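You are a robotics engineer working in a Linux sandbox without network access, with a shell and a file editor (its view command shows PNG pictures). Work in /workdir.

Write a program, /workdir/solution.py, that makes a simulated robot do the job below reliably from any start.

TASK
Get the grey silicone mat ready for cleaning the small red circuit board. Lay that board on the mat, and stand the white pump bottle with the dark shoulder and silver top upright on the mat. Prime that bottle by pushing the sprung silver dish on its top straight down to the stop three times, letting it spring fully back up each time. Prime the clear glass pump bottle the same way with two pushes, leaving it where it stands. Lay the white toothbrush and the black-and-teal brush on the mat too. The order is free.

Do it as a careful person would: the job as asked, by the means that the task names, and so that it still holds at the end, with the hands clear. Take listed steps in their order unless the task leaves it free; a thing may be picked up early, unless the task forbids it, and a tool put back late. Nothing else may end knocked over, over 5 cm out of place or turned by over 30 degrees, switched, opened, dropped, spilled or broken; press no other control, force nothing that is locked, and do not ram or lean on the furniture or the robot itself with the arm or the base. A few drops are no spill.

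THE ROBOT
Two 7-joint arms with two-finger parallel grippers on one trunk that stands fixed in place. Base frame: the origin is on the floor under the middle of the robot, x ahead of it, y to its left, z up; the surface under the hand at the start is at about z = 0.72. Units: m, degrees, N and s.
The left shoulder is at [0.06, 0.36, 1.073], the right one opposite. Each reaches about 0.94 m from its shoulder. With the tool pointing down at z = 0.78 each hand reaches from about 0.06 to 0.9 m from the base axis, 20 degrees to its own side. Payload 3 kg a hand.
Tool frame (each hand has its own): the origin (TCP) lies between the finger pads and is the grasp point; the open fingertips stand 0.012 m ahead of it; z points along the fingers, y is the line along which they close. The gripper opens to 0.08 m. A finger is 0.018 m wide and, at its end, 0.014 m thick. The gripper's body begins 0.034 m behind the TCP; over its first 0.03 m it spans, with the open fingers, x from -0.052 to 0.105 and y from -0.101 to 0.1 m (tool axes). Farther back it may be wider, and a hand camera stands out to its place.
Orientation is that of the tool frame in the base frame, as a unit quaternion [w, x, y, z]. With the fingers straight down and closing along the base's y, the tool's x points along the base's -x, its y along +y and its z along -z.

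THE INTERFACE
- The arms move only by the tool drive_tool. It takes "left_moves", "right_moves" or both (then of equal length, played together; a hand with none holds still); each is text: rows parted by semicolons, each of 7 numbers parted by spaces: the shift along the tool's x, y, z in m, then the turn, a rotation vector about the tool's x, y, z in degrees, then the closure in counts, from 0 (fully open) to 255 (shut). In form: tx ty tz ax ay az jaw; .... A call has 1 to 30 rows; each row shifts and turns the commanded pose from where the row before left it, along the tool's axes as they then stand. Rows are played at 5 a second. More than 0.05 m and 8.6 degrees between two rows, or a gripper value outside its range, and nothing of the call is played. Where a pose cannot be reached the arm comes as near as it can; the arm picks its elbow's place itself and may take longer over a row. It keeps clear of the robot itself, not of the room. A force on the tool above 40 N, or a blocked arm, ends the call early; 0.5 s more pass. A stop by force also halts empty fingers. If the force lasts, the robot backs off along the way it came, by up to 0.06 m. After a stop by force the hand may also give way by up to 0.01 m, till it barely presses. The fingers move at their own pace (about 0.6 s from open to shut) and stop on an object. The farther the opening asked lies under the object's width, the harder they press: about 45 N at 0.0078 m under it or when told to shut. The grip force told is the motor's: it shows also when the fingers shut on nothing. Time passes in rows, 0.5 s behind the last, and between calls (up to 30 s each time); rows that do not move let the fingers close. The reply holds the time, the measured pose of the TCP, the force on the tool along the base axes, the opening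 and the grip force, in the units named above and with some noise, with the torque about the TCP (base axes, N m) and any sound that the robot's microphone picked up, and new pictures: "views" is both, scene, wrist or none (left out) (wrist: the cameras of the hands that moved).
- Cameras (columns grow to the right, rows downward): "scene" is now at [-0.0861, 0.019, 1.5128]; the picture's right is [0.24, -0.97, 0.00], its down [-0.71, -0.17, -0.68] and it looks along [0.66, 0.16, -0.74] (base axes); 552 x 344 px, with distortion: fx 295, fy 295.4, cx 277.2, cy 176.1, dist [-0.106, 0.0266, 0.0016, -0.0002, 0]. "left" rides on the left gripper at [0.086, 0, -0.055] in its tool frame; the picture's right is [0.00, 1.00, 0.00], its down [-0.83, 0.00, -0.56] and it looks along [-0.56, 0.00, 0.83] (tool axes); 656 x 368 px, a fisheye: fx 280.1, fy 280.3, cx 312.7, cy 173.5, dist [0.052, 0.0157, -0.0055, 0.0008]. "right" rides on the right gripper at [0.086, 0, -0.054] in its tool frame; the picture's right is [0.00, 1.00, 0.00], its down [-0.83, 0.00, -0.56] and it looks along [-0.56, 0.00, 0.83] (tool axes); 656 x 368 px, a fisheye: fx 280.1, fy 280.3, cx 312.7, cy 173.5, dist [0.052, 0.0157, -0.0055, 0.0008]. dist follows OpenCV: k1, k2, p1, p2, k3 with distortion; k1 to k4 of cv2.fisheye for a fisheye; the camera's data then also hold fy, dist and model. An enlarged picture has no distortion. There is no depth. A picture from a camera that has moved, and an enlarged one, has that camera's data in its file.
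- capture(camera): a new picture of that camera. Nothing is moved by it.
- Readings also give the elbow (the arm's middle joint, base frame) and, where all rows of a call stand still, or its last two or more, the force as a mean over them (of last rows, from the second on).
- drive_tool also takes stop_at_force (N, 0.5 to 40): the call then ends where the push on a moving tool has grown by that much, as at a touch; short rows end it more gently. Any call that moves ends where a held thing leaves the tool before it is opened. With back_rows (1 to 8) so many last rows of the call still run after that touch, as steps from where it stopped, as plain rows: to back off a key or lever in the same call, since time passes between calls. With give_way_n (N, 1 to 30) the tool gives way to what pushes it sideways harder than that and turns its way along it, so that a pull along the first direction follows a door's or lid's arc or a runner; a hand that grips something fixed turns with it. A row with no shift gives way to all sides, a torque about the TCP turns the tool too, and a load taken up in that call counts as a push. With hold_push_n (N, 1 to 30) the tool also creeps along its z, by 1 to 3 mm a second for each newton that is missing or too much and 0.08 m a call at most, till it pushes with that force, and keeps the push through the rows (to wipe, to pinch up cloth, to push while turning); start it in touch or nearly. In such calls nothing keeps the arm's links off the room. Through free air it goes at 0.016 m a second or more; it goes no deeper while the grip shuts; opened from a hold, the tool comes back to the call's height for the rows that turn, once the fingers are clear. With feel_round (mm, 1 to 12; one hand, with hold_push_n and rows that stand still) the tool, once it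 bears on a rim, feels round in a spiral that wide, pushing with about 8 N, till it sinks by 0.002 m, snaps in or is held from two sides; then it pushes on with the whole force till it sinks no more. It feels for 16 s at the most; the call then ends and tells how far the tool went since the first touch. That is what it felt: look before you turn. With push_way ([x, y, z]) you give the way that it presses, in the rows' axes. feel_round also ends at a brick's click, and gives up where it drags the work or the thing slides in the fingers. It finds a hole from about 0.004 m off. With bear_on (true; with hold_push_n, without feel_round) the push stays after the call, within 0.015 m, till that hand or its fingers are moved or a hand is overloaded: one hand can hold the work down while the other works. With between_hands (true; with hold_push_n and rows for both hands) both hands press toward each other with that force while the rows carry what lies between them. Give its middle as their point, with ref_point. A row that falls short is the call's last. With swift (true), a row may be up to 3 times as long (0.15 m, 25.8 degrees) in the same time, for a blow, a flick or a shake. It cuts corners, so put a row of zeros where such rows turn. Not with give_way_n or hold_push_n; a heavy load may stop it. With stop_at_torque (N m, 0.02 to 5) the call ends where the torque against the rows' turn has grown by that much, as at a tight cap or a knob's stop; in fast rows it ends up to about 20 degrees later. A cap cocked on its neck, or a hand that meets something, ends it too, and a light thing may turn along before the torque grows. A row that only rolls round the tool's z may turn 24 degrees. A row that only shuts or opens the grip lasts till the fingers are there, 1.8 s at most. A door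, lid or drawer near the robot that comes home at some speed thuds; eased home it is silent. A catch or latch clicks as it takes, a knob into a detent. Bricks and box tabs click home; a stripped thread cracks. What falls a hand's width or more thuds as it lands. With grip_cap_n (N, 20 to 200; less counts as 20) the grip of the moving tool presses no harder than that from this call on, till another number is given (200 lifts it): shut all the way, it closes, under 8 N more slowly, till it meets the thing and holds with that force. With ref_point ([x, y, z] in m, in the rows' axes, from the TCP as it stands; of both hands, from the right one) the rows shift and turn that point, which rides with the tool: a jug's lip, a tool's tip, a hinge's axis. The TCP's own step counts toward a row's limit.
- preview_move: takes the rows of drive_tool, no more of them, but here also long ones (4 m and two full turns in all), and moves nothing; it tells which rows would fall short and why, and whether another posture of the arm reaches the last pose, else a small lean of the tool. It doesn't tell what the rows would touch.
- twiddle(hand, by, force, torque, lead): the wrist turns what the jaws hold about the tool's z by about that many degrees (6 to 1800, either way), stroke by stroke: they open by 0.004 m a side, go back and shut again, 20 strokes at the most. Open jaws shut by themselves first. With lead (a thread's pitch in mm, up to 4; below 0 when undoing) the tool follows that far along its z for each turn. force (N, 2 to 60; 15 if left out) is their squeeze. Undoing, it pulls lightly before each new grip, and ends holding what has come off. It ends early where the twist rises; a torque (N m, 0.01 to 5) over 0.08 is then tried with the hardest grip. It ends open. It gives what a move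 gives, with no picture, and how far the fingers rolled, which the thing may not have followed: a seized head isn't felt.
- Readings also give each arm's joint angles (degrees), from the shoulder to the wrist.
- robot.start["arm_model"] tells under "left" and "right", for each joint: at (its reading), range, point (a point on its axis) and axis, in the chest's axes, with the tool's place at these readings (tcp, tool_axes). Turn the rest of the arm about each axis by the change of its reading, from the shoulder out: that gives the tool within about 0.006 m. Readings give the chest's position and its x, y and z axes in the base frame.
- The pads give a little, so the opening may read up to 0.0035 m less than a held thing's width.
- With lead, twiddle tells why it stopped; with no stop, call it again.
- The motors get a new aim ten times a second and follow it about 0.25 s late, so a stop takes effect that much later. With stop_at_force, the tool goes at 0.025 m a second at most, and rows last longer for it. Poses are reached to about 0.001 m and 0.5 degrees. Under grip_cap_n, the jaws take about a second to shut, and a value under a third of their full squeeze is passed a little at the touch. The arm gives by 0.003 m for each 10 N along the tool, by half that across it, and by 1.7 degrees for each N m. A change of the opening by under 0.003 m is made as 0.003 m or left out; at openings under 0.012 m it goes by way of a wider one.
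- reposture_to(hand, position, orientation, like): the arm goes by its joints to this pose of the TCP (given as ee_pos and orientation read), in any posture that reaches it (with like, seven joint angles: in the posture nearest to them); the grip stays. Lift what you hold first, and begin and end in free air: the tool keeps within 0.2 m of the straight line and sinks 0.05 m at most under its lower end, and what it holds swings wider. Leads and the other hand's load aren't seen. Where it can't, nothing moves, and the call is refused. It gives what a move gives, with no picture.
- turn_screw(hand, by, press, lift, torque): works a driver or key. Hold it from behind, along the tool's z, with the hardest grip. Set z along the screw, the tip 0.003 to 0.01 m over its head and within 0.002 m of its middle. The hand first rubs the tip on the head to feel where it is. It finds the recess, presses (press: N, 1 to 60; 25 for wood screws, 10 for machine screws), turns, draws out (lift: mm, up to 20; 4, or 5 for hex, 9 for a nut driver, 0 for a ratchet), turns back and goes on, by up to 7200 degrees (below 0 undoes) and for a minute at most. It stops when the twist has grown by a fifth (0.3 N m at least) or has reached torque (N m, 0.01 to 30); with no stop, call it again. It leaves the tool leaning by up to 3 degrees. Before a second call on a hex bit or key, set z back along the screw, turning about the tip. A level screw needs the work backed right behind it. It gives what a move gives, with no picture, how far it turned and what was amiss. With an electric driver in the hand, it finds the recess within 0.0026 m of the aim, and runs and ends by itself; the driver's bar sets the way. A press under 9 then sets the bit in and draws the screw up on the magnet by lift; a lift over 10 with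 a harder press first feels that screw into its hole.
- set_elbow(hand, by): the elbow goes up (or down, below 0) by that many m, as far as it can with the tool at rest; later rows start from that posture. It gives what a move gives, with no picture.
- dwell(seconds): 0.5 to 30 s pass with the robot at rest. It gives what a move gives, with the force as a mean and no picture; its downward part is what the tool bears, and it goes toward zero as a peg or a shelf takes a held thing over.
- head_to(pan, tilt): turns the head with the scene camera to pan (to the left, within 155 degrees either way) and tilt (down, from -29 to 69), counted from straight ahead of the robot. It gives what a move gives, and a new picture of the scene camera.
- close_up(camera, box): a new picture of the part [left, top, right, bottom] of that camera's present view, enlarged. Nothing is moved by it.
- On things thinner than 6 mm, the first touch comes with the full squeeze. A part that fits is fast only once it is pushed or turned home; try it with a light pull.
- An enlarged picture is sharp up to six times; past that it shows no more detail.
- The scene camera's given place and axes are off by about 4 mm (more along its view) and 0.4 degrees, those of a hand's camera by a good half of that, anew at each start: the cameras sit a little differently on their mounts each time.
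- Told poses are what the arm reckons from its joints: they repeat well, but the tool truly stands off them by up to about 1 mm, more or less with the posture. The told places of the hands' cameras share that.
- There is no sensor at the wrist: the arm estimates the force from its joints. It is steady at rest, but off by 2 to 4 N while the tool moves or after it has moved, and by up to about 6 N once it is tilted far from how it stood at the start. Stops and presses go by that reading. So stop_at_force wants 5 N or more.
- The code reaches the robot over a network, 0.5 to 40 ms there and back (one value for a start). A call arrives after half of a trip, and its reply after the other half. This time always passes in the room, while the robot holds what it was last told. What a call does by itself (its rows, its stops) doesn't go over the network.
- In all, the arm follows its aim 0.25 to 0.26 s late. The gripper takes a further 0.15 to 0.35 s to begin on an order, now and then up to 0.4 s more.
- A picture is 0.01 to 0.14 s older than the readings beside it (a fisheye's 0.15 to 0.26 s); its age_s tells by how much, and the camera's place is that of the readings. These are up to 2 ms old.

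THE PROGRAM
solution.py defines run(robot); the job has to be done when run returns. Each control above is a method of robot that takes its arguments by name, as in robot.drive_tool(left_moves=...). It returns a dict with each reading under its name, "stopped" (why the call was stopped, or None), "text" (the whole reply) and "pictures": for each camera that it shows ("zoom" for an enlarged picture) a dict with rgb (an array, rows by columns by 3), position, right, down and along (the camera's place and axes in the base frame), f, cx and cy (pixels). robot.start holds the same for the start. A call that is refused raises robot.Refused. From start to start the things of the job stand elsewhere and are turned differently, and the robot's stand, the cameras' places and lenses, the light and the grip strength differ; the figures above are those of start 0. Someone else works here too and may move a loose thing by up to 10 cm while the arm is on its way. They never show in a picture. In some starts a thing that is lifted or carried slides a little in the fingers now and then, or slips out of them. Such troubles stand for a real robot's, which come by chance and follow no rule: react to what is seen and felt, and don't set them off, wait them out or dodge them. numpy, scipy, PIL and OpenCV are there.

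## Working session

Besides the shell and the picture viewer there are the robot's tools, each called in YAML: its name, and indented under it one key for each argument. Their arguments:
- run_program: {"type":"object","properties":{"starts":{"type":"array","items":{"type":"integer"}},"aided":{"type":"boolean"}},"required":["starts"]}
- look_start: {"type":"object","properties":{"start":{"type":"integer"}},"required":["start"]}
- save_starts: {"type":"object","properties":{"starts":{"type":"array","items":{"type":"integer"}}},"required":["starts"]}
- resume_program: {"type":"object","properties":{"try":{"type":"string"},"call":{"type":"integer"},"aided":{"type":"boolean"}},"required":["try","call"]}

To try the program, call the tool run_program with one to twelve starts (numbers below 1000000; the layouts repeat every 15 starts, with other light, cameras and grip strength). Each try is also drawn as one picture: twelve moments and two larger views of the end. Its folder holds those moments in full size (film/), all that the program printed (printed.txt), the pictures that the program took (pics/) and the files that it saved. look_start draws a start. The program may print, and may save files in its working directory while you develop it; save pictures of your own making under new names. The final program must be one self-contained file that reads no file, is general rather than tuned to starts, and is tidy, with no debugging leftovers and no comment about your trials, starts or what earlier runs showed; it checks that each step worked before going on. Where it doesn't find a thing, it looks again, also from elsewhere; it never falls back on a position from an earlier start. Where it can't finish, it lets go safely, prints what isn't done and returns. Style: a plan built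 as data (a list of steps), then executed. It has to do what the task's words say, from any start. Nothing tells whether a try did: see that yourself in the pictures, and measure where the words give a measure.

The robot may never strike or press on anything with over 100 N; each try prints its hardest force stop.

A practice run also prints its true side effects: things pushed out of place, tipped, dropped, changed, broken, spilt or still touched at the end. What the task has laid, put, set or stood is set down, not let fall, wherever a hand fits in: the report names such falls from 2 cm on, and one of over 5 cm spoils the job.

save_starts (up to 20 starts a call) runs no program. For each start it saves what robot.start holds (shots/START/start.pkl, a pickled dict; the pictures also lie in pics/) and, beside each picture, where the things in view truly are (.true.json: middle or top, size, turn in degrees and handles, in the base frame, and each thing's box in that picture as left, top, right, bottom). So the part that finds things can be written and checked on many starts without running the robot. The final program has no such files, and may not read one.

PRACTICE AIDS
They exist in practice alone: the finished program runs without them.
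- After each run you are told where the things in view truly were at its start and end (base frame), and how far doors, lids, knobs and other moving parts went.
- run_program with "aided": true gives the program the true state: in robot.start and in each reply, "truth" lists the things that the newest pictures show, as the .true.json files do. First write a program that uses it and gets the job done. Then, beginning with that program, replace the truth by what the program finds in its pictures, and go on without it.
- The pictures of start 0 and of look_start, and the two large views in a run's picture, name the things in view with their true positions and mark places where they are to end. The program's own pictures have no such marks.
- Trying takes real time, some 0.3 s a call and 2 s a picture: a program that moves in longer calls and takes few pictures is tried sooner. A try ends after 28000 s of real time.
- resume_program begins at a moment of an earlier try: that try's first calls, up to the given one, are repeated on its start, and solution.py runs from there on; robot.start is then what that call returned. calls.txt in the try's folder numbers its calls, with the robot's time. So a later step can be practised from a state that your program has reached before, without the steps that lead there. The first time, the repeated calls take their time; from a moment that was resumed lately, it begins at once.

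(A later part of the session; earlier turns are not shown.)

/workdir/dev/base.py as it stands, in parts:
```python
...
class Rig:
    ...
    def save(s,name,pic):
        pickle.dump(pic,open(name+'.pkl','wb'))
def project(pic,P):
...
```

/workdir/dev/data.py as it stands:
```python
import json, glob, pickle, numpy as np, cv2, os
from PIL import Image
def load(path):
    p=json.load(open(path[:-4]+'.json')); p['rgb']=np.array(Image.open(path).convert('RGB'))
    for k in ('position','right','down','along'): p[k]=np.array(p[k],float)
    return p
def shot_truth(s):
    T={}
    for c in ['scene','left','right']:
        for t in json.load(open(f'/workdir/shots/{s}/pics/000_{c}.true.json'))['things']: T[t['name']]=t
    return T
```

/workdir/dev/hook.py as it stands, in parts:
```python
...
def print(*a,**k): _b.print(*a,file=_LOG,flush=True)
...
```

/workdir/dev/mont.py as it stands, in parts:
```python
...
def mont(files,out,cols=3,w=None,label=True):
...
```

run_program:
  starts: [1,2,4,5,6,8,12,13]
  aided: true

```text
start 1: the program ran to its end; ended at 31 s after 24 calls; force stops 0; side effects: none; picture: runs/005_start1/film.png
truly, at the start (base frame, m): charger board middle [0.559, 0.011, 0.728], turned -8.0 degrees; silicone work mat middle [0.651, -0.426, 0.722], turned -90.0 degrees; alcohol pump bottle middle [0.748, 0.104, 0.766], turned -127.0 degrees; pump bottle dish middle [0.748, 0.104, 0.835], slid to -0.0 (shut 0.0, open 0.006); glass dispenser dish middle [0.785, -0.185, 0.841], slid to -0.0 (shut 0.0, open 0.006); cleaning toothbrush middle [0.638, 0.123, 0.727], turned 85.0 degrees; detail brush middle [0.629, 0.284, 0.727], turned 147.0 degrees; video microscope middle [0.521, -0.534, 1.011], slid to -0.0 (shut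 -0.02, open 0.02); zoom ring middle [0.513, -0.529, 0.943], turned to 0.0 degrees (shut 0.0, open 120.0); ring light lead middle [0.59, -0.494, 0.902]; focus knob middle [0.638, -0.511, 0.993], turned to -0.3 degrees (shut -180.0, open 180.0); microscope head arm middle [0.673, -0.486, 0.951], turned to -0.0 degrees (shut -35.0, open 35.0); camera power lead middle [0.559, -0.577, 1.089]; ring light knob middle [0.483, -0.559, 0.867], turned to 180.0 degrees (shut 0.0, open 270.0); microscope boom link middle [0.775, -0.437, 0.95], turned to -0.0 degrees (shut -18.0, open 4.0); solder wire middle [0.65, -0.237, 0.725]
truly, at the end (base frame, m): charger board middle [0.559, 0.011, 0.728], turned -8.0 degrees; silicone work mat middle [0.651, -0.426, 0.722], turned -90.0 degrees; alcohol pump bottle middle [0.748, 0.104, 0.766], turned -127.0 degrees; pump bottle dish middle [0.748, 0.104, 0.835], slid to -0.0 (shut 0.0, open 0.006); glass dispenser dish middle [0.785, -0.185, 0.841], slid to -0.0 (shut 0.0, open 0.006); cleaning toothbrush middle [0.638, 0.123, 0.727], turned 85.0 degrees; detail brush middle [0.629, 0.284, 0.727], turned 147.0 degrees; glass dispenser pump cap middle [0.785, -0.185, 0.817], turned -110.0 degrees; microscope boom middle [0.861, -0.272, 0.92], turned to 0.0 degrees (shut -4.0, open 18.0); glass alcohol dispenser middle [0.785, -0.185, 0.771], turned -110.0 degrees; solder wire middle [0.65, -0.237, 0.725]; microscope boom link middle [0.775, -0.437, 0.95], turned to -0.0 degrees (shut -18.0, open 4.0); solder wire tube middle [0.671, -0.048, 0.733], turned 52.0 degrees; microscope head arm middle [0.673, -0.486, 0.951], turned to -0.0 degrees (shut -35.0, open 35.0); microscope elbow middle [0.915, -0.15, 0.822], turned to 0.0 degrees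 (shut -40.0, open 6.0); elbow lock knob middle [0.887, -0.164, 0.782], turned to 0.0 degrees (shut 0.0, open 180.0)
truly, parts that move: pump bottle dish slides from 0 (shut) to 6 (open) mm: -0 at the start, -0 to -0 on the way, -0 at the end; glass dispenser dish slides from 0 (shut) to 6 (open) mm: -0 at the start, -0 to -0 on the way, -0 at the end; video microscope slides from -20 (shut) to 20 (open) mm: -0 at the start, -0 to -0 on the way, -0 at the end; zoom ring turns from 0 (shut) to 120 (open) degrees: 0 at the start, 0 to 0 on the way, 0 at the end; focus knob turns from -180 (shut) to 180 (open) degrees: -0.3 at the start, -0.3 to -0.3 on the way, -0.3 at the end; microscope head arm turns from -35 (shut) to 35 (open) degrees: -0 at the start, -0 to -0 on the way, -0 at the end; ring light knob turns from 0 (shut) to 270 (open) degrees: 180 at the start, 180 to 180 on the way, 180 at the end; microscope boom link turns from -18 (shut) to 4 (open) degrees: -0 at the start, -0 to -0 on the way, -0 at the end

start 2: the program ran to its end; ended at 43 s after 28 calls; force stops 0; side effects: none; picture: runs/005_start2/film.png
truly, at the start (base frame, m): charger board middle [0.471, -0.075, 0.728], turned 166.0 degrees; silicone work mat middle [0.601, -0.476, 0.722], turned -90.0 degrees; alcohol pump bottle middle [0.709, 0.028, 0.766], turned 16.0 degrees; pump bottle dish middle [0.709, 0.028, 0.835], slid to -0.0 (shut 0.0, open 0.006); glass dispenser dish middle [0.735, -0.235, 0.841], slid to -0.0 (shut 0.0, open 0.006); cleaning toothbrush middle [0.434, 0.219, 0.727], turned 107.0 degrees; detail brush middle [0.556, 0.067, 0.727], turned -143.0 degrees; video microscope middle [0.471, -0.584, 1.011], slid to -0.0 (shut -0.02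, open 0.02); focus knob middle [0.588, -0.561, 0.993], turned to -0.3 degrees (shut -180.0, open 180.0); zoom ring middle [0.463, -0.579, 0.943], turned to 0.0 degrees (shut 0.0, open 120.0); ring light lead middle [0.541, -0.544, 0.902]; microscope head arm middle [0.623, -0.536, 0.951], turned to -0.0 degrees (shut -35.0, open 35.0); video cable middle [0.562, -0.582, 1.161]; camera power lead middle [0.51, -0.627, 1.089]; head lock knob middle [0.65, -0.567, 0.994], turned to 0.0 degrees (shut 0.0, open 180.0); microscope boom link middle [0.726, -0.487, 0.95], turned to -0.0 degrees (shut -18.0, open 4.0)
truly, at the end (base frame, m): charger board middle [0.471, -0.075, 0.728], turned 166.0 degrees; silicone work mat middle [0.601, -0.476, 0.722], turned -90.0 degrees; alcohol pump bottle middle [0.709, 0.028, 0.766], turned 16.0 degrees; pump bottle dish middle [0.709, 0.028, 0.835], slid to -0.0 (shut 0.0, open 0.006); glass dispenser dish middle [0.735, -0.235, 0.841], slid to -0.0 (shut 0.0, open 0.006); cleaning toothbrush middle [0.434, 0.219, 0.727], turned 107.0 degrees; detail brush middle [0.556, 0.067, 0.727], turned -143.0 degrees; glass dispenser pump cap middle [0.735, -0.235, 0.817], turned -110.0 degrees; microscope boom middle [0.811, -0.322, 0.92], turned to 0.0 degrees (shut -4.0, open 18.0); glass alcohol dispenser middle [0.735, -0.235, 0.771], turned -110.0 degrees; solder wire middle [0.6, -0.287, 0.725]; microscope boom link middle [0.726, -0.487, 0.95], turned to -0.0 degrees (shut -18.0, open 4.0); solder wire tube middle [0.621, -0.098, 0.733], turned 52.0 degrees; microscope elbow middle [0.865, -0.2, 0.822], turned to 0.0 degrees (shut -40.0, open 6.0); elbow lock knob middle [0.837, -0.214, 0.782], turned to 0.0 degrees (shut 0.0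, open 180.0); microscope head arm middle [0.623, -0.536, 0.951], turned to -0.0 degrees (shut -35.0, open 35.0)
truly, parts that move: pump bottle dish slides from 0 (shut) to 6 (open) mm: -0 at the start, -0 to -0 on the way, -0 at the end; glass dispenser dish slides from 0 (shut) to 6 (open) mm: -0 at the start, -0 to -0 on the way, -0 at the end; video microscope slides from -20 (shut) to 20 (open) mm: -0 at the start, -0 to -0 on the way, -0 at the end; focus knob turns from -180 (shut) to 180 (open) degrees: -0.3 at the start, -0.3 to -0.3 on the way, -0.3 at the end; zoom ring turns from 0 (shut) to 120 (open) degrees: 0 at the start, 0 to 0 on the way, 0 at the end; microscope head arm turns from -35 (shut) to 35 (open) degrees: -0 at the start, -0 to -0 on the way, -0 at the end; head lock knob turns from 0 (shut) to 180 (open) degrees: 0 at the start, 0 to 0 on the way, 0 at the end; microscope boom link turns from -18 (shut) to 4 (open) degrees: -0 at the start, -0 to -0 on the way, -0 at the end

start 4: the program ran to its end; ended at 34 s after 24 calls; force stops 0; side effects: none; picture: runs/005_start4/film.png
truly, at the start (base frame, m): charger board middle [0.579, 0.048, 0.728], turned -173.0 degrees; silicone work mat middle [0.701, -0.476, 0.722], turned -90.0 degrees; alcohol pump bottle middle [0.79, 0.086, 0.766], turned -80.0 degrees; pump bottle dish middle [0.79, 0.086, 0.835], slid to -0.0 (shut 0.0, open 0.006); glass dispenser dish middle [0.835, -0.235, 0.841], slid to -0.0 (shut 0.0, open 0.006); cleaning toothbrush middle [0.562, 0.208, 0.727], turned -100.0 degrees; detail brush middle [0.666, 0.275, 0.727], turned 19.0 degrees; pump bottle pump cap middle [0.79, 0.086, 0.811], turned -80.0 degrees; video microscope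 middle [0.571, -0.584, 1.011], slid to -0.0 (shut -0.02, open 0.02); video cable middle [0.661, -0.582, 1.161]; focus knob middle [0.688, -0.561, 0.993], turned to -0.3 degrees (shut -180.0, open 180.0); zoom ring middle [0.563, -0.579, 0.943], turned to 0.0 degrees (shut 0.0, open 120.0); ring light lead middle [0.64, -0.544, 0.902]; microscope head arm middle [0.723, -0.536, 0.951], turned to -0.0 degrees (shut -35.0, open 35.0); camera power lead middle [0.609, -0.627, 1.089]; head lock knob middle [0.75, -0.567, 0.994], turned to 0.0 degrees (shut 0.0, open 180.0)
truly, at the end (base frame, m): charger board middle [0.579, 0.048, 0.728], turned -173.0 degrees; silicone work mat middle [0.701, -0.476, 0.722], turned -90.0 degrees; alcohol pump bottle middle [0.79, 0.086, 0.766], turned -80.0 degrees; pump bottle dish middle [0.79, 0.086, 0.835], slid to -0.0 (shut 0.0, open 0.006); glass dispenser dish middle [0.835, -0.235, 0.841], slid to -0.0 (shut 0.0, open 0.006); cleaning toothbrush middle [0.562, 0.208, 0.727], turned -100.0 degrees; detail brush middle [0.666, 0.275, 0.727], turned 19.0 degrees; glass dispenser pump cap middle [0.835, -0.235, 0.817], turned -110.0 degrees; microscope boom middle [0.911, -0.322, 0.92], turned to 0.0 degrees (shut -4.0, open 18.0); glass alcohol dispenser middle [0.835, -0.235, 0.771], turned -110.0 degrees; solder wire middle [0.7, -0.287, 0.725]; microscope boom link middle [0.825, -0.487, 0.95], turned to -0.0 degrees (shut -18.0, open 4.0); solder wire tube middle [0.721, -0.098, 0.733], turned 52.0 degrees; microscope elbow middle [0.965, -0.2, 0.822], turned to 0.0 degrees (shut -40.0, open 6.0); elbow lock knob middle [0.937, -0.214, 0.782], turned to 0.0 degrees (shut 0.0, open 180.0); microscope head arm middle [0.723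, -0.536, 0.951], turned to -0.0 degrees (shut -35.0, open 35.0)
truly, parts that move: pump bottle dish slides from 0 (shut) to 6 (open) mm: -0 at the start, -0 to -0 on the way, -0 at the end; glass dispenser dish slides from 0 (shut) to 6 (open) mm: -0 at the start, -0 to -0 on the way, -0 at the end; video microscope slides from -20 (shut) to 20 (open) mm: -0 at the start, -0 to -0 on the way, -0 at the end; focus knob turns from -180 (shut) to 180 (open) degrees: -0.3 at the start, -0.3 to -0.3 on the way, -0.3 at the end; zoom ring turns from 0 (shut) to 120 (open) degrees: 0 at the start, 0 to 0 on the way, 0 at the end; microscope head arm turns from -35 (shut) to 35 (open) degrees: -0 at the start, -0 to -0 on the way, -0 at the end; head lock knob turns from 0 (shut) to 180 (open) degrees: 0 at the start, 0 to 0 on the way, 0 at the end; voltage knob turns from 0 (shut) to 270 (open) degrees: 0 at the start, 0 to 0 on the way, 0 at the end

start 5: the program ran to its end; ended at 41 s after 28 calls; force stops 0; side effects: none; picture: runs/005_start5/film.png
truly, at the start (base frame, m): charger board middle [0.514, -0.08, 0.728], turned 95.0 degrees; silicone work mat middle [0.601, -0.476, 0.722], turned -90.0 degrees; alcohol pump bottle middle [0.696, 0.111, 0.766], turned -81.0 degrees; pump bottle dish middle [0.696, 0.111, 0.835], slid to -0.0 (shut 0.0, open 0.006); glass dispenser dish middle [0.735, -0.235, 0.841], slid to -0.0 (shut 0.0, open 0.006); cleaning toothbrush middle [0.413, 0.254, 0.727], turned -105.0 degrees; detail brush middle [0.554, 0.263, 0.727], turned 151.0 degrees; video cable middle [0.562, -0.582, 1.161]; focus knob middle [0.588, -0.561, 0.993], turned to -0.3 degrees (shut -180.0, open 180.0); microscope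 head arm middle [0.623, -0.536, 0.951], turned to -0.0 degrees (shut -35.0, open 35.0); microscope boom link middle [0.726, -0.487, 0.95], turned to -0.0 degrees (shut -18.0, open 4.0); head lock knob middle [0.65, -0.567, 0.994], turned to 0.0 degrees (shut 0.0, open 180.0); video microscope middle [0.471, -0.584, 1.011], slid to -0.0 (shut -0.02, open 0.02); microscope boom middle [0.811, -0.322, 0.92], turned to 0.0 degrees (shut -4.0, open 18.0); ring light lead middle [0.541, -0.544, 0.902]; camera power lead middle [0.51, -0.627, 1.089]
truly, at the end (base frame, m): charger board middle [0.514, -0.08, 0.728], turned 95.0 degrees; silicone work mat middle [0.601, -0.476, 0.722], turned -90.0 degrees; alcohol pump bottle middle [0.696, 0.111, 0.766], turned -81.0 degrees; pump bottle dish middle [0.696, 0.111, 0.835], slid to -0.0 (shut 0.0, open 0.006); glass dispenser dish middle [0.735, -0.235, 0.841], slid to -0.0 (shut 0.0, open 0.006); cleaning toothbrush middle [0.413, 0.254, 0.727], turned -105.0 degrees; detail brush middle [0.554, 0.263, 0.727], turned 151.0 degrees; glass dispenser pump cap middle [0.735, -0.235, 0.817], turned -110.0 degrees; microscope boom middle [0.811, -0.322, 0.92], turned to 0.0 degrees (shut -4.0, open 18.0); glass alcohol dispenser middle [0.735, -0.235, 0.771], turned -110.0 degrees; solder wire middle [0.6, -0.287, 0.725]; microscope boom link middle [0.726, -0.487, 0.95], turned to -0.0 degrees (shut -18.0, open 4.0); solder wire tube middle [0.621, -0.098, 0.733], turned 52.0 degrees; microscope elbow middle [0.865, -0.2, 0.822], turned to 0.0 degrees (shut -40.0, open 6.0); elbow lock knob middle [0.837, -0.214, 0.782], turned to 0.0 degrees (shut 0.0, open 180.0); microscope head arm middle [0.623, -0.536, 0.951], turned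 to -0.0 degrees (shut -35.0, open 35.0)
truly, parts that move: pump bottle dish slides from 0 (shut) to 6 (open) mm: -0 at the start, -0 to -0 on the way, -0 at the end; glass dispenser dish slides from 0 (shut) to 6 (open) mm: -0 at the start, -0 to -0 on the way, -0 at the end; focus knob turns from -180 (shut) to 180 (open) degrees: -0.3 at the start, -0.3 to -0.3 on the way, -0.3 at the end; microscope head arm turns from -35 (shut) to 35 (open) degrees: -0 at the start, -0 to -0 on the way, -0 at the end; microscope boom link turns from -18 (shut) to 4 (open) degrees: -0 at the start, -0 to -0 on the way, -0 at the end; head lock knob turns from 0 (shut) to 180 (open) degrees: 0 at the start, 0 to 0 on the way, 0 at the end; video microscope slides from -20 (shut) to 20 (open) mm: -0 at the start, -0 to -0 on the way, -0 at the end; microscope boom turns from -4 (shut) to 18 (open) degrees: 0 at the start, 0 to 0 on the way, 0 at the end

start 6: the program ran to its end; ended at 34 s after 24 calls; force stops 0; side effects: none; picture: runs/005_start6/film.png
truly, at the start (base frame, m): charger board middle [0.581, 0.22, 0.728], turned 95.0 degrees; silicone work mat middle [0.751, -0.326, 0.722], turned -90.0 degrees; alcohol pump bottle middle [0.821, 0.272, 0.766], turned 0.0 degrees; pump bottle dish middle [0.821, 0.272, 0.835], slid to -0.0 (shut 0.0, open 0.006); glass dispenser dish middle [0.885, -0.085, 0.841], slid to -0.0 (shut 0.0, open 0.006); cleaning toothbrush middle [0.781, 0.397, 0.727], turned -10.0 degrees; detail brush middle [0.732, 0.192, 0.727], turned 99.0 degrees; video microscope middle [0.621, -0.434, 1.011], slid to -0.0 (shut -0.02, open 0.02); video cable middle [0.711, -0.432, 1.161]; zoom ring middle [0.613,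 -0.429, 0.943], turned to 0.0 degrees (shut 0.0, open 120.0); camera power lead middle [0.659, -0.477, 1.089]; pump bottle pump cap middle [0.821, 0.272, 0.811], turned 0.0 degrees; focus knob middle [0.738, -0.411, 0.993], turned to -0.3 degrees (shut -180.0, open 180.0); ring light lead middle [0.691, -0.394, 0.902]; microscope head arm middle [0.773, -0.386, 0.951], turned to -0.0 degrees (shut -35.0, open 35.0); ring light knob middle [0.583, -0.459, 0.867], turned to 180.0 degrees (shut 0.0, open 270.0)
truly, at the end (base frame, m): charger board middle [0.581, 0.22, 0.728], turned 95.0 degrees; silicone work mat middle [0.751, -0.326, 0.722], turned -90.0 degrees; alcohol pump bottle middle [0.821, 0.272, 0.766], turned 0.0 degrees; pump bottle dish middle [0.821, 0.272, 0.835], slid to -0.0 (shut 0.0, open 0.006); glass dispenser dish middle [0.885, -0.085, 0.841], slid to -0.0 (shut 0.0, open 0.006); cleaning toothbrush middle [0.781, 0.397, 0.727], turned -10.0 degrees; detail brush middle [0.732, 0.192, 0.727], turned 99.0 degrees; glass dispenser pump cap middle [0.885, -0.085, 0.817], turned -110.0 degrees; microscope boom middle [0.961, -0.172, 0.92], turned to 0.0 degrees (shut -4.0, open 18.0); glass alcohol dispenser middle [0.885, -0.085, 0.771], turned -110.0 degrees; solder wire middle [0.75, -0.137, 0.725]; microscope boom link middle [0.875, -0.337, 0.95], turned to -0.0 degrees (shut -18.0, open 4.0); solder wire tube middle [0.771, 0.052, 0.733], turned 52.0 degrees; microscope head arm middle [0.773, -0.386, 0.951], turned to -0.0 degrees (shut -35.0, open 35.0); microscope elbow middle [1.015, -0.05, 0.822], turned to 0.0 degrees (shut -40.0, open 6.0); elbow lock knob middle [0.987, -0.064, 0.782], turned to 0.0 degrees (shut 0.0, open 180.0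)
truly, parts that move: pump bottle dish slides from 0 (shut) to 6 (open) mm: -0 at the start, -0 to -0 on the way, -0 at the end; glass dispenser dish slides from 0 (shut) to 6 (open) mm: -0 at the start, -0 to -0 on the way, -0 at the end; video microscope slides from -20 (shut) to 20 (open) mm: -0 at the start, -0 to -0 on the way, -0 at the end; zoom ring turns from 0 (shut) to 120 (open) degrees: 0 at the start, 0 to 0 on the way, 0 at the end; focus knob turns from -180 (shut) to 180 (open) degrees: -0.3 at the start, -0.3 to -0.3 on the way, -0.3 at the end; microscope head arm turns from -35 (shut) to 35 (open) degrees: -0 at the start, -0 to -0 on the way, -0 at the end; ring light knob turns from 0 (shut) to 270 (open) degrees: 180 at the start, 180 to 180 on the way, 180 at the end; voltage knob turns from 0 (shut) to 270 (open) degrees: 0 at the start, 0 to 0 on the way, 0 at the end

start 8: the program ran to its end; ended at 34 s after 24 calls; force stops 0; side effects: none; picture: runs/005_start8/film.png
truly, at the start (base frame, m): charger board middle [0.638, 0.106, 0.728], turned 80.0 degrees; silicone work mat middle [0.651, -0.426, 0.722], turned -90.0 degrees; alcohol pump bottle middle [0.74, 0.099, 0.766], turned -92.0 degrees; pump bottle dish middle [0.74, 0.099, 0.835], slid to -0.0 (shut 0.0, open 0.006); glass dispenser dish middle [0.785, -0.185, 0.841], slid to -0.0 (shut 0.0, open 0.006); cleaning toothbrush middle [0.617, 0.043, 0.727], turned -179.0 degrees; detail brush middle [0.579, 0.403, 0.727], turned 165.0 degrees; ring light lead middle [0.59, -0.494, 0.902]; video microscope middle [0.521, -0.534, 1.011], slid to -0.0 (shut -0.02, open 0.02); focus knob middle [0.638, -0.511, 0.993], turned to -0.3 degrees (shut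 -180.0, open 180.0); microscope head arm middle [0.673, -0.486, 0.951], turned to -0.0 degrees (shut -35.0, open 35.0); zoom ring middle [0.513, -0.529, 0.943], turned to 0.0 degrees (shut 0.0, open 120.0); solder wire middle [0.65, -0.237, 0.725]; pump bottle pump cap middle [0.74, 0.099, 0.811], turned -92.0 degrees; microscope boom link middle [0.775, -0.437, 0.95], turned to -0.0 degrees (shut -18.0, open 4.0); head lock knob middle [0.7, -0.517, 0.994], turned to 0.0 degrees (shut 0.0, open 180.0)
truly, at the end (base frame, m): charger board middle [0.638, 0.106, 0.728], turned 80.0 degrees; silicone work mat middle [0.651, -0.426, 0.722], turned -90.0 degrees; alcohol pump bottle middle [0.74, 0.099, 0.766], turned -92.0 degrees; pump bottle dish middle [0.74, 0.099, 0.835], slid to -0.0 (shut 0.0, open 0.006); glass dispenser dish middle [0.785, -0.185, 0.841], slid to -0.0 (shut 0.0, open 0.006); cleaning toothbrush middle [0.617, 0.043, 0.727], turned -179.0 degrees; detail brush middle [0.579, 0.403, 0.727], turned 165.0 degrees; glass dispenser pump cap middle [0.785, -0.185, 0.817], turned -110.0 degrees; microscope boom middle [0.861, -0.272, 0.92], turned to 0.0 degrees (shut -4.0, open 18.0); glass alcohol dispenser middle [0.785, -0.185, 0.771], turned -110.0 degrees; solder wire middle [0.65, -0.237, 0.725]; microscope boom link middle [0.775, -0.437, 0.95], turned to -0.0 degrees (shut -18.0, open 4.0); solder wire tube middle [0.671, -0.048, 0.733], turned 52.0 degrees; microscope elbow middle [0.915, -0.15, 0.822], turned to 0.0 degrees (shut -40.0, open 6.0); elbow lock knob middle [0.887, -0.164, 0.782], turned to 0.0 degrees (shut 0.0, open 180.0); microscope head arm middle [0.673, -0.486, 0.951], turned to -0.0 degrees (shut -35.0, open 35.0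)
truly, parts that move: pump bottle dish slides from 0 (shut) to 6 (open) mm: -0 at the start, -0 to -0 on the way, -0 at the end; glass dispenser dish slides from 0 (shut) to 6 (open) mm: -0 at the start, -0 to -0 on the way, -0 at the end; video microscope slides from -20 (shut) to 20 (open) mm: -0 at the start, -0 to -0 on the way, -0 at the end; focus knob turns from -180 (shut) to 180 (open) degrees: -0.3 at the start, -0.3 to -0.3 on the way, -0.3 at the end; microscope head arm turns from -35 (shut) to 35 (open) degrees: -0 at the start, -0 to -0 on the way, -0 at the end; zoom ring turns from 0 (shut) to 120 (open) degrees: 0 at the start, 0 to 0 on the way, 0 at the end; microscope boom link turns from -18 (shut) to 4 (open) degrees: -0 at the start, -0 to -0 on the way, -0 at the end; head lock knob turns from 0 (shut) to 180 (open) degrees: 0 at the start, 0 to 0 on the way, 0 at the end

start 12: the program ran to its end; ended at 41 s after 28 calls; force stops 0; side effects: none; picture: runs/005_start12/film.png
truly, at the start (base frame, m): charger board middle [0.279, -0.107, 0.728], turned -101.0 degrees; silicone work mat middle [0.451, -0.526, 0.722], turned -90.0 degrees; alcohol pump bottle middle [0.502, -0.03, 0.766], turned -57.0 degrees; pump bottle dish middle [0.502, -0.03, 0.835], slid to -0.0 (shut 0.0, open 0.006); glass dispenser dish middle [0.585, -0.285, 0.841], slid to -0.0 (shut 0.0, open 0.006); cleaning toothbrush middle [0.361, 0.123, 0.727], turned 78.0 degrees; detail brush middle [0.292, 0.062, 0.727], turned -110.0 degrees; microscope head arm middle [0.473, -0.586, 0.951], turned to -0.0 degrees (shut -35.0, open 35.0); focus knob middle [0.438, -0.611, 0.993], turned to -0.3 degrees (shut -180.0, open 180.0);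 microscope boom link middle [0.576, -0.537, 0.95], turned to -0.0 degrees (shut -18.0, open 4.0); ring light lead middle [0.391, -0.594, 0.902]; head lock knob middle [0.5, -0.617, 0.994], turned to 0.0 degrees (shut 0.0, open 180.0); video microscope middle [0.321, -0.634, 1.011], slid to -0.0 (shut -0.02, open 0.02); zoom ring middle [0.313, -0.629, 0.943], turned to 0.0 degrees (shut 0.0, open 120.0); video cable middle [0.412, -0.632, 1.161]; microscope boom middle [0.661, -0.372, 0.92], turned to 0.0 degrees (shut -4.0, open 18.0)
truly, at the end (base frame, m): charger board middle [0.279, -0.107, 0.728], turned -101.0 degrees; silicone work mat middle [0.451, -0.526, 0.722], turned -90.0 degrees; alcohol pump bottle middle [0.502, -0.03, 0.766], turned -57.0 degrees; pump bottle dish middle [0.502, -0.03, 0.835], slid to -0.0 (shut 0.0, open 0.006); glass dispenser dish middle [0.585, -0.285, 0.841], slid to -0.0 (shut 0.0, open 0.006); cleaning toothbrush middle [0.361, 0.123, 0.727], turned 78.0 degrees; detail brush middle [0.292, 0.062, 0.727], turned -110.0 degrees; glass dispenser pump cap middle [0.585, -0.285, 0.817], turned -110.0 degrees; microscope boom middle [0.661, -0.372, 0.92], turned to 0.0 degrees (shut -4.0, open 18.0); glass alcohol dispenser middle [0.585, -0.285, 0.771], turned -110.0 degrees; solder wire middle [0.45, -0.337, 0.725]; microscope boom link middle [0.576, -0.537, 0.95], turned to -0.0 degrees (shut -18.0, open 4.0); solder wire tube middle [0.471, -0.148, 0.733], turned 52.0 degrees; microscope elbow middle [0.715, -0.25, 0.822], turned to 0.0 degrees (shut -40.0, open 6.0); elbow lock knob middle [0.687, -0.264, 0.782], turned to 0.0 degrees (shut 0.0, open 180.0); microscope head arm middle [0.473, -0.586, 0.951], turned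 to -0.0 degrees (shut -35.0, open 35.0)
truly, parts that move: pump bottle dish slides from 0 (shut) to 6 (open) mm: -0 at the start, -0 to -0 on the way, -0 at the end; glass dispenser dish slides from 0 (shut) to 6 (open) mm: -0 at the start, -0 to -0 on the way, -0 at the end; microscope head arm turns from -35 (shut) to 35 (open) degrees: -0 at the start, -0 to -0 on the way, -0 at the end; focus knob turns from -180 (shut) to 180 (open) degrees: -0.3 at the start, -0.3 to -0.3 on the way, -0.3 at the end; microscope boom link turns from -18 (shut) to 4 (open) degrees: -0 at the start, -0 to -0 on the way, -0 at the end; head lock knob turns from 0 (shut) to 180 (open) degrees: 0 at the start, 0 to 0 on the way, 0 at the end; video microscope slides from -20 (shut) to 20 (open) mm: -0 at the start, -0 to -0 on the way, -0 at the end; zoom ring turns from 0 (shut) to 120 (open) degrees: 0 at the start, 0 to 0 on the way, 0 at the end

start 13: the program ran to its end; ended at 30 s after 24 calls; force stops 0; side effects: none; picture: runs/005_start13/film.png
truly, at the start (base frame, m): charger board middle [0.676, 0.079, 0.728], turned 136.0 degrees; silicone work mat middle [0.651, -0.426, 0.722], turned -90.0 degrees; alcohol pump bottle middle [0.768, 0.167, 0.766], turned -11.0 degrees; pump bottle dish middle [0.768, 0.167, 0.835], slid to -0.0 (shut 0.0, open 0.006); glass dispenser dish middle [0.785, -0.185, 0.841], slid to -0.0 (shut 0.0, open 0.006); cleaning toothbrush middle [0.53, 0.231, 0.727], turned -76.0 degrees; detail brush middle [0.595, 0.385, 0.727], turned -173.0 degrees; focus knob middle [0.638, -0.511, 0.993], turned to -0.3 degrees (shut -180.0, open 180.0); video cable middle [0.611, -0.532, 1.161]; microscope head arm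 middle [0.673, -0.486, 0.951], turned to -0.0 degrees (shut -35.0, open 35.0); video microscope middle [0.521, -0.534, 1.011], slid to -0.0 (shut -0.02, open 0.02); head lock knob middle [0.7, -0.517, 0.994], turned to 0.0 degrees (shut 0.0, open 180.0); ring light lead middle [0.59, -0.494, 0.902]; microscope boom link middle [0.775, -0.437, 0.95], turned to -0.0 degrees (shut -18.0, open 4.0); camera power lead middle [0.559, -0.577, 1.089]; zoom ring middle [0.513, -0.529, 0.943], turned to 0.0 degrees (shut 0.0, open 120.0)
truly, at the end (base frame, m): charger board middle [0.676, 0.079, 0.728], turned 136.0 degrees; silicone work mat middle [0.651, -0.426, 0.722], turned -90.0 degrees; alcohol pump bottle middle [0.768, 0.167, 0.766], turned -11.0 degrees; pump bottle dish middle [0.768, 0.167, 0.835], slid to -0.0 (shut 0.0, open 0.006); glass dispenser dish middle [0.785, -0.185, 0.841], slid to -0.0 (shut 0.0, open 0.006); cleaning toothbrush middle [0.53, 0.231, 0.727], turned -76.0 degrees; detail brush middle [0.595, 0.385, 0.727], turned -173.0 degrees; glass dispenser pump cap middle [0.785, -0.185, 0.817], turned -110.0 degrees; microscope boom middle [0.861, -0.272, 0.92], turned to 0.0 degrees (shut -4.0, open 18.0); glass alcohol dispenser middle [0.785, -0.185, 0.771], turned -110.0 degrees; solder wire middle [0.65, -0.237, 0.725]; microscope boom link middle [0.775, -0.437, 0.95], turned to -0.0 degrees (shut -18.0, open 4.0); solder wire tube middle [0.671, -0.048, 0.733], turned 52.0 degrees; microscope elbow middle [0.915, -0.15, 0.822], turned to 0.0 degrees (shut -40.0, open 6.0); elbow lock knob middle [0.887, -0.164, 0.782], turned to 0.0 degrees (shut 0.0, open 180.0); microscope head arm middle [0.673, -0.486, 0.951], turned to -0.0 degrees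 (shut -35.0, open 35.0)
truly, parts that move: pump bottle dish slides from 0 (shut) to 6 (open) mm: -0 at the start, -0 to -0 on the way, -0 at the end; glass dispenser dish slides from 0 (shut) to 6 (open) mm: -0 at the start, -0 to -0 on the way, -0 at the end; focus knob turns from -180 (shut) to 180 (open) degrees: -0.3 at the start, -0.3 to -0.3 on the way, -0.3 at the end; microscope head arm turns from -35 (shut) to 35 (open) degrees: -0 at the start, -0 to -0 on the way, -0 at the end; video microscope slides from -20 (shut) to 20 (open) mm: -0 at the start, -0 to -0 on the way, -0 at the end; head lock knob turns from 0 (shut) to 180 (open) degrees: 0 at the start, 0 to 0 on the way, 0 at the end; microscope boom link turns from -18 (shut) to 4 (open) degrees: -0 at the start, -0 to -0 on the way, -0 at the end; zoom ring turns from 0 (shut) to 120 (open) degrees: 0 at the start, 0 to 0 on the way, 0 at the end
```

```bash
cd /workdir; cat >> dev/data.py <<'EOF'
def run_pics(run):
    """[(picture, log entry)] of a run"""
    log=json.load(open(run+'/truthlog.json')); out=[]; used=set()
    for f in sorted(glob.glob(run+'/pics/*.png')):
        j=json.load(open(f[:-4]+'.json')); key=np.array([j['f'],j['cx']]+j['position'])
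        for i,e in enumerate(log):
            if i not in used and 'key' in e and np.abs(np.array(e['key'])-key).max()<2e-4:
                used.add(i); out.append((f,e)); break
    return out
EOF
cat > /tmp/avg.py <<'EOF'
import sys; sys.path.insert(0,'/workdir/dev')
from base import *; from data import *; from mont import mont
rows=[]
for n in ['charger board','cleaning toothbrush','detail brush']:
    ims=[]
    for run in sorted(glob.glob('/workdir/runs/005_*'))[:3]:
        for f,e in run_pics(run):
            if e['tag']=='hover '+n and e['cam']=='zoom':
                p=load(f); t=e['things'][n]; a=np.radians(t['yaw'])
                u=np.arange(-0.1,0.1,0.0004); v=np.arange(0.035,-0.035,-0.0004) if 'board' in n else np.arange(0.02,-0.02,-0.0004)
                U,V=np.meshgrid(u,v)
                G=np.stack([t['centre'][0]+U*np.cos(a)-V*np.sin(a),t['centre'][1]+U*np.sin(a)+V*np.cos(a),0*U+0.726],-1)
                uv=project(p,G).astype(np.float32); im=cv2.remap(p['rgb'],uv[...,0],uv[...,1],cv2.INTER_LINEAR)
                for k in range(0,500,25): cv2.line(im,(k,0),(k,8 if k%125==0 else 4),(255,255,0))
                cv2.line(im,(0,len(v)//2),(10,len(v)//2),(255,255,0))
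                ims.append(im)
    rows.append(np.hstack(ims))
Image.fromarray(np.vstack(rows)).save('/tmp/a.png')
# side views on a vertical plane through the bottle axis
ims=[]
for f,c in [('020_zoom',(0.749,0.141)),('013_zoom',(0.835,-0.135))]:
    p=load(f'/workdir/runs/002_start0/pics/{f}.png'); print(p['position'])
    U,Z=np.meshgrid(np.arange(0.04,-0.04,-0.00025),np.arange(0.86,0.71,-0.00025))
    uv=project(p,np.stack([c[0]+0*U,c[1]+U,Z],-1)).astype(np.float32); im=cv2.remap(p['rgb'],uv[...,0],uv[...,1],cv2.INTER_LINEAR)
    for k in range(0,600,40): cv2.line(im,(0,k),(20,k),(255,255,0)); cv2.putText(im,'%d'%(140-k//4),(22,k+4),0,0.4,(255,255,0))
    for k in range(0,320,40): cv2.line(im,(k,0),(k,15),(255,255,0))
    ims.append(im)
for n,h in [('alcohol pump bottle',0.838),('glass dispenser dish',0.845)]:
    col=[]
    for run in sorted(glob.glob('/workdir/runs/005_*'))[:2]:
        for f,e in run_pics(run):
            if e['tag']=='hover '+n and e['cam']=='zoom':
                p=load(f); c=e['things'][n]['centre']
                U,V=np.meshgrid(np.arange(0.03,-0.03,-0.0002)[:300],np.arange(0.03,-0.03,-0.0002)[:300])
                uv=project(p,np.stack([c[0]+V,c[1]+U,0*U+h],-1)).astype(np.float32); im=cv2.remap(p['rgb'],uv[...,0],uv[...,1],cv2.INTER_LINEAR)
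                for k in range(0,300,25): cv2.line(im,(k,146),(k,154),(255,0,0))
                col.append(im)
    ims.append(np.vstack(col))
A=Image.open('/tmp/a.png'); B=Image.fromarray(np.hstack([i[:600] for i in ims])); mont([A,B],'/tmp/a.png',1)
EOF
python3 /tmp/avg.py
```

```text
[0.518  0.1416 0.845 ]
[ 0.5196 -0.1355  0.8642]
```

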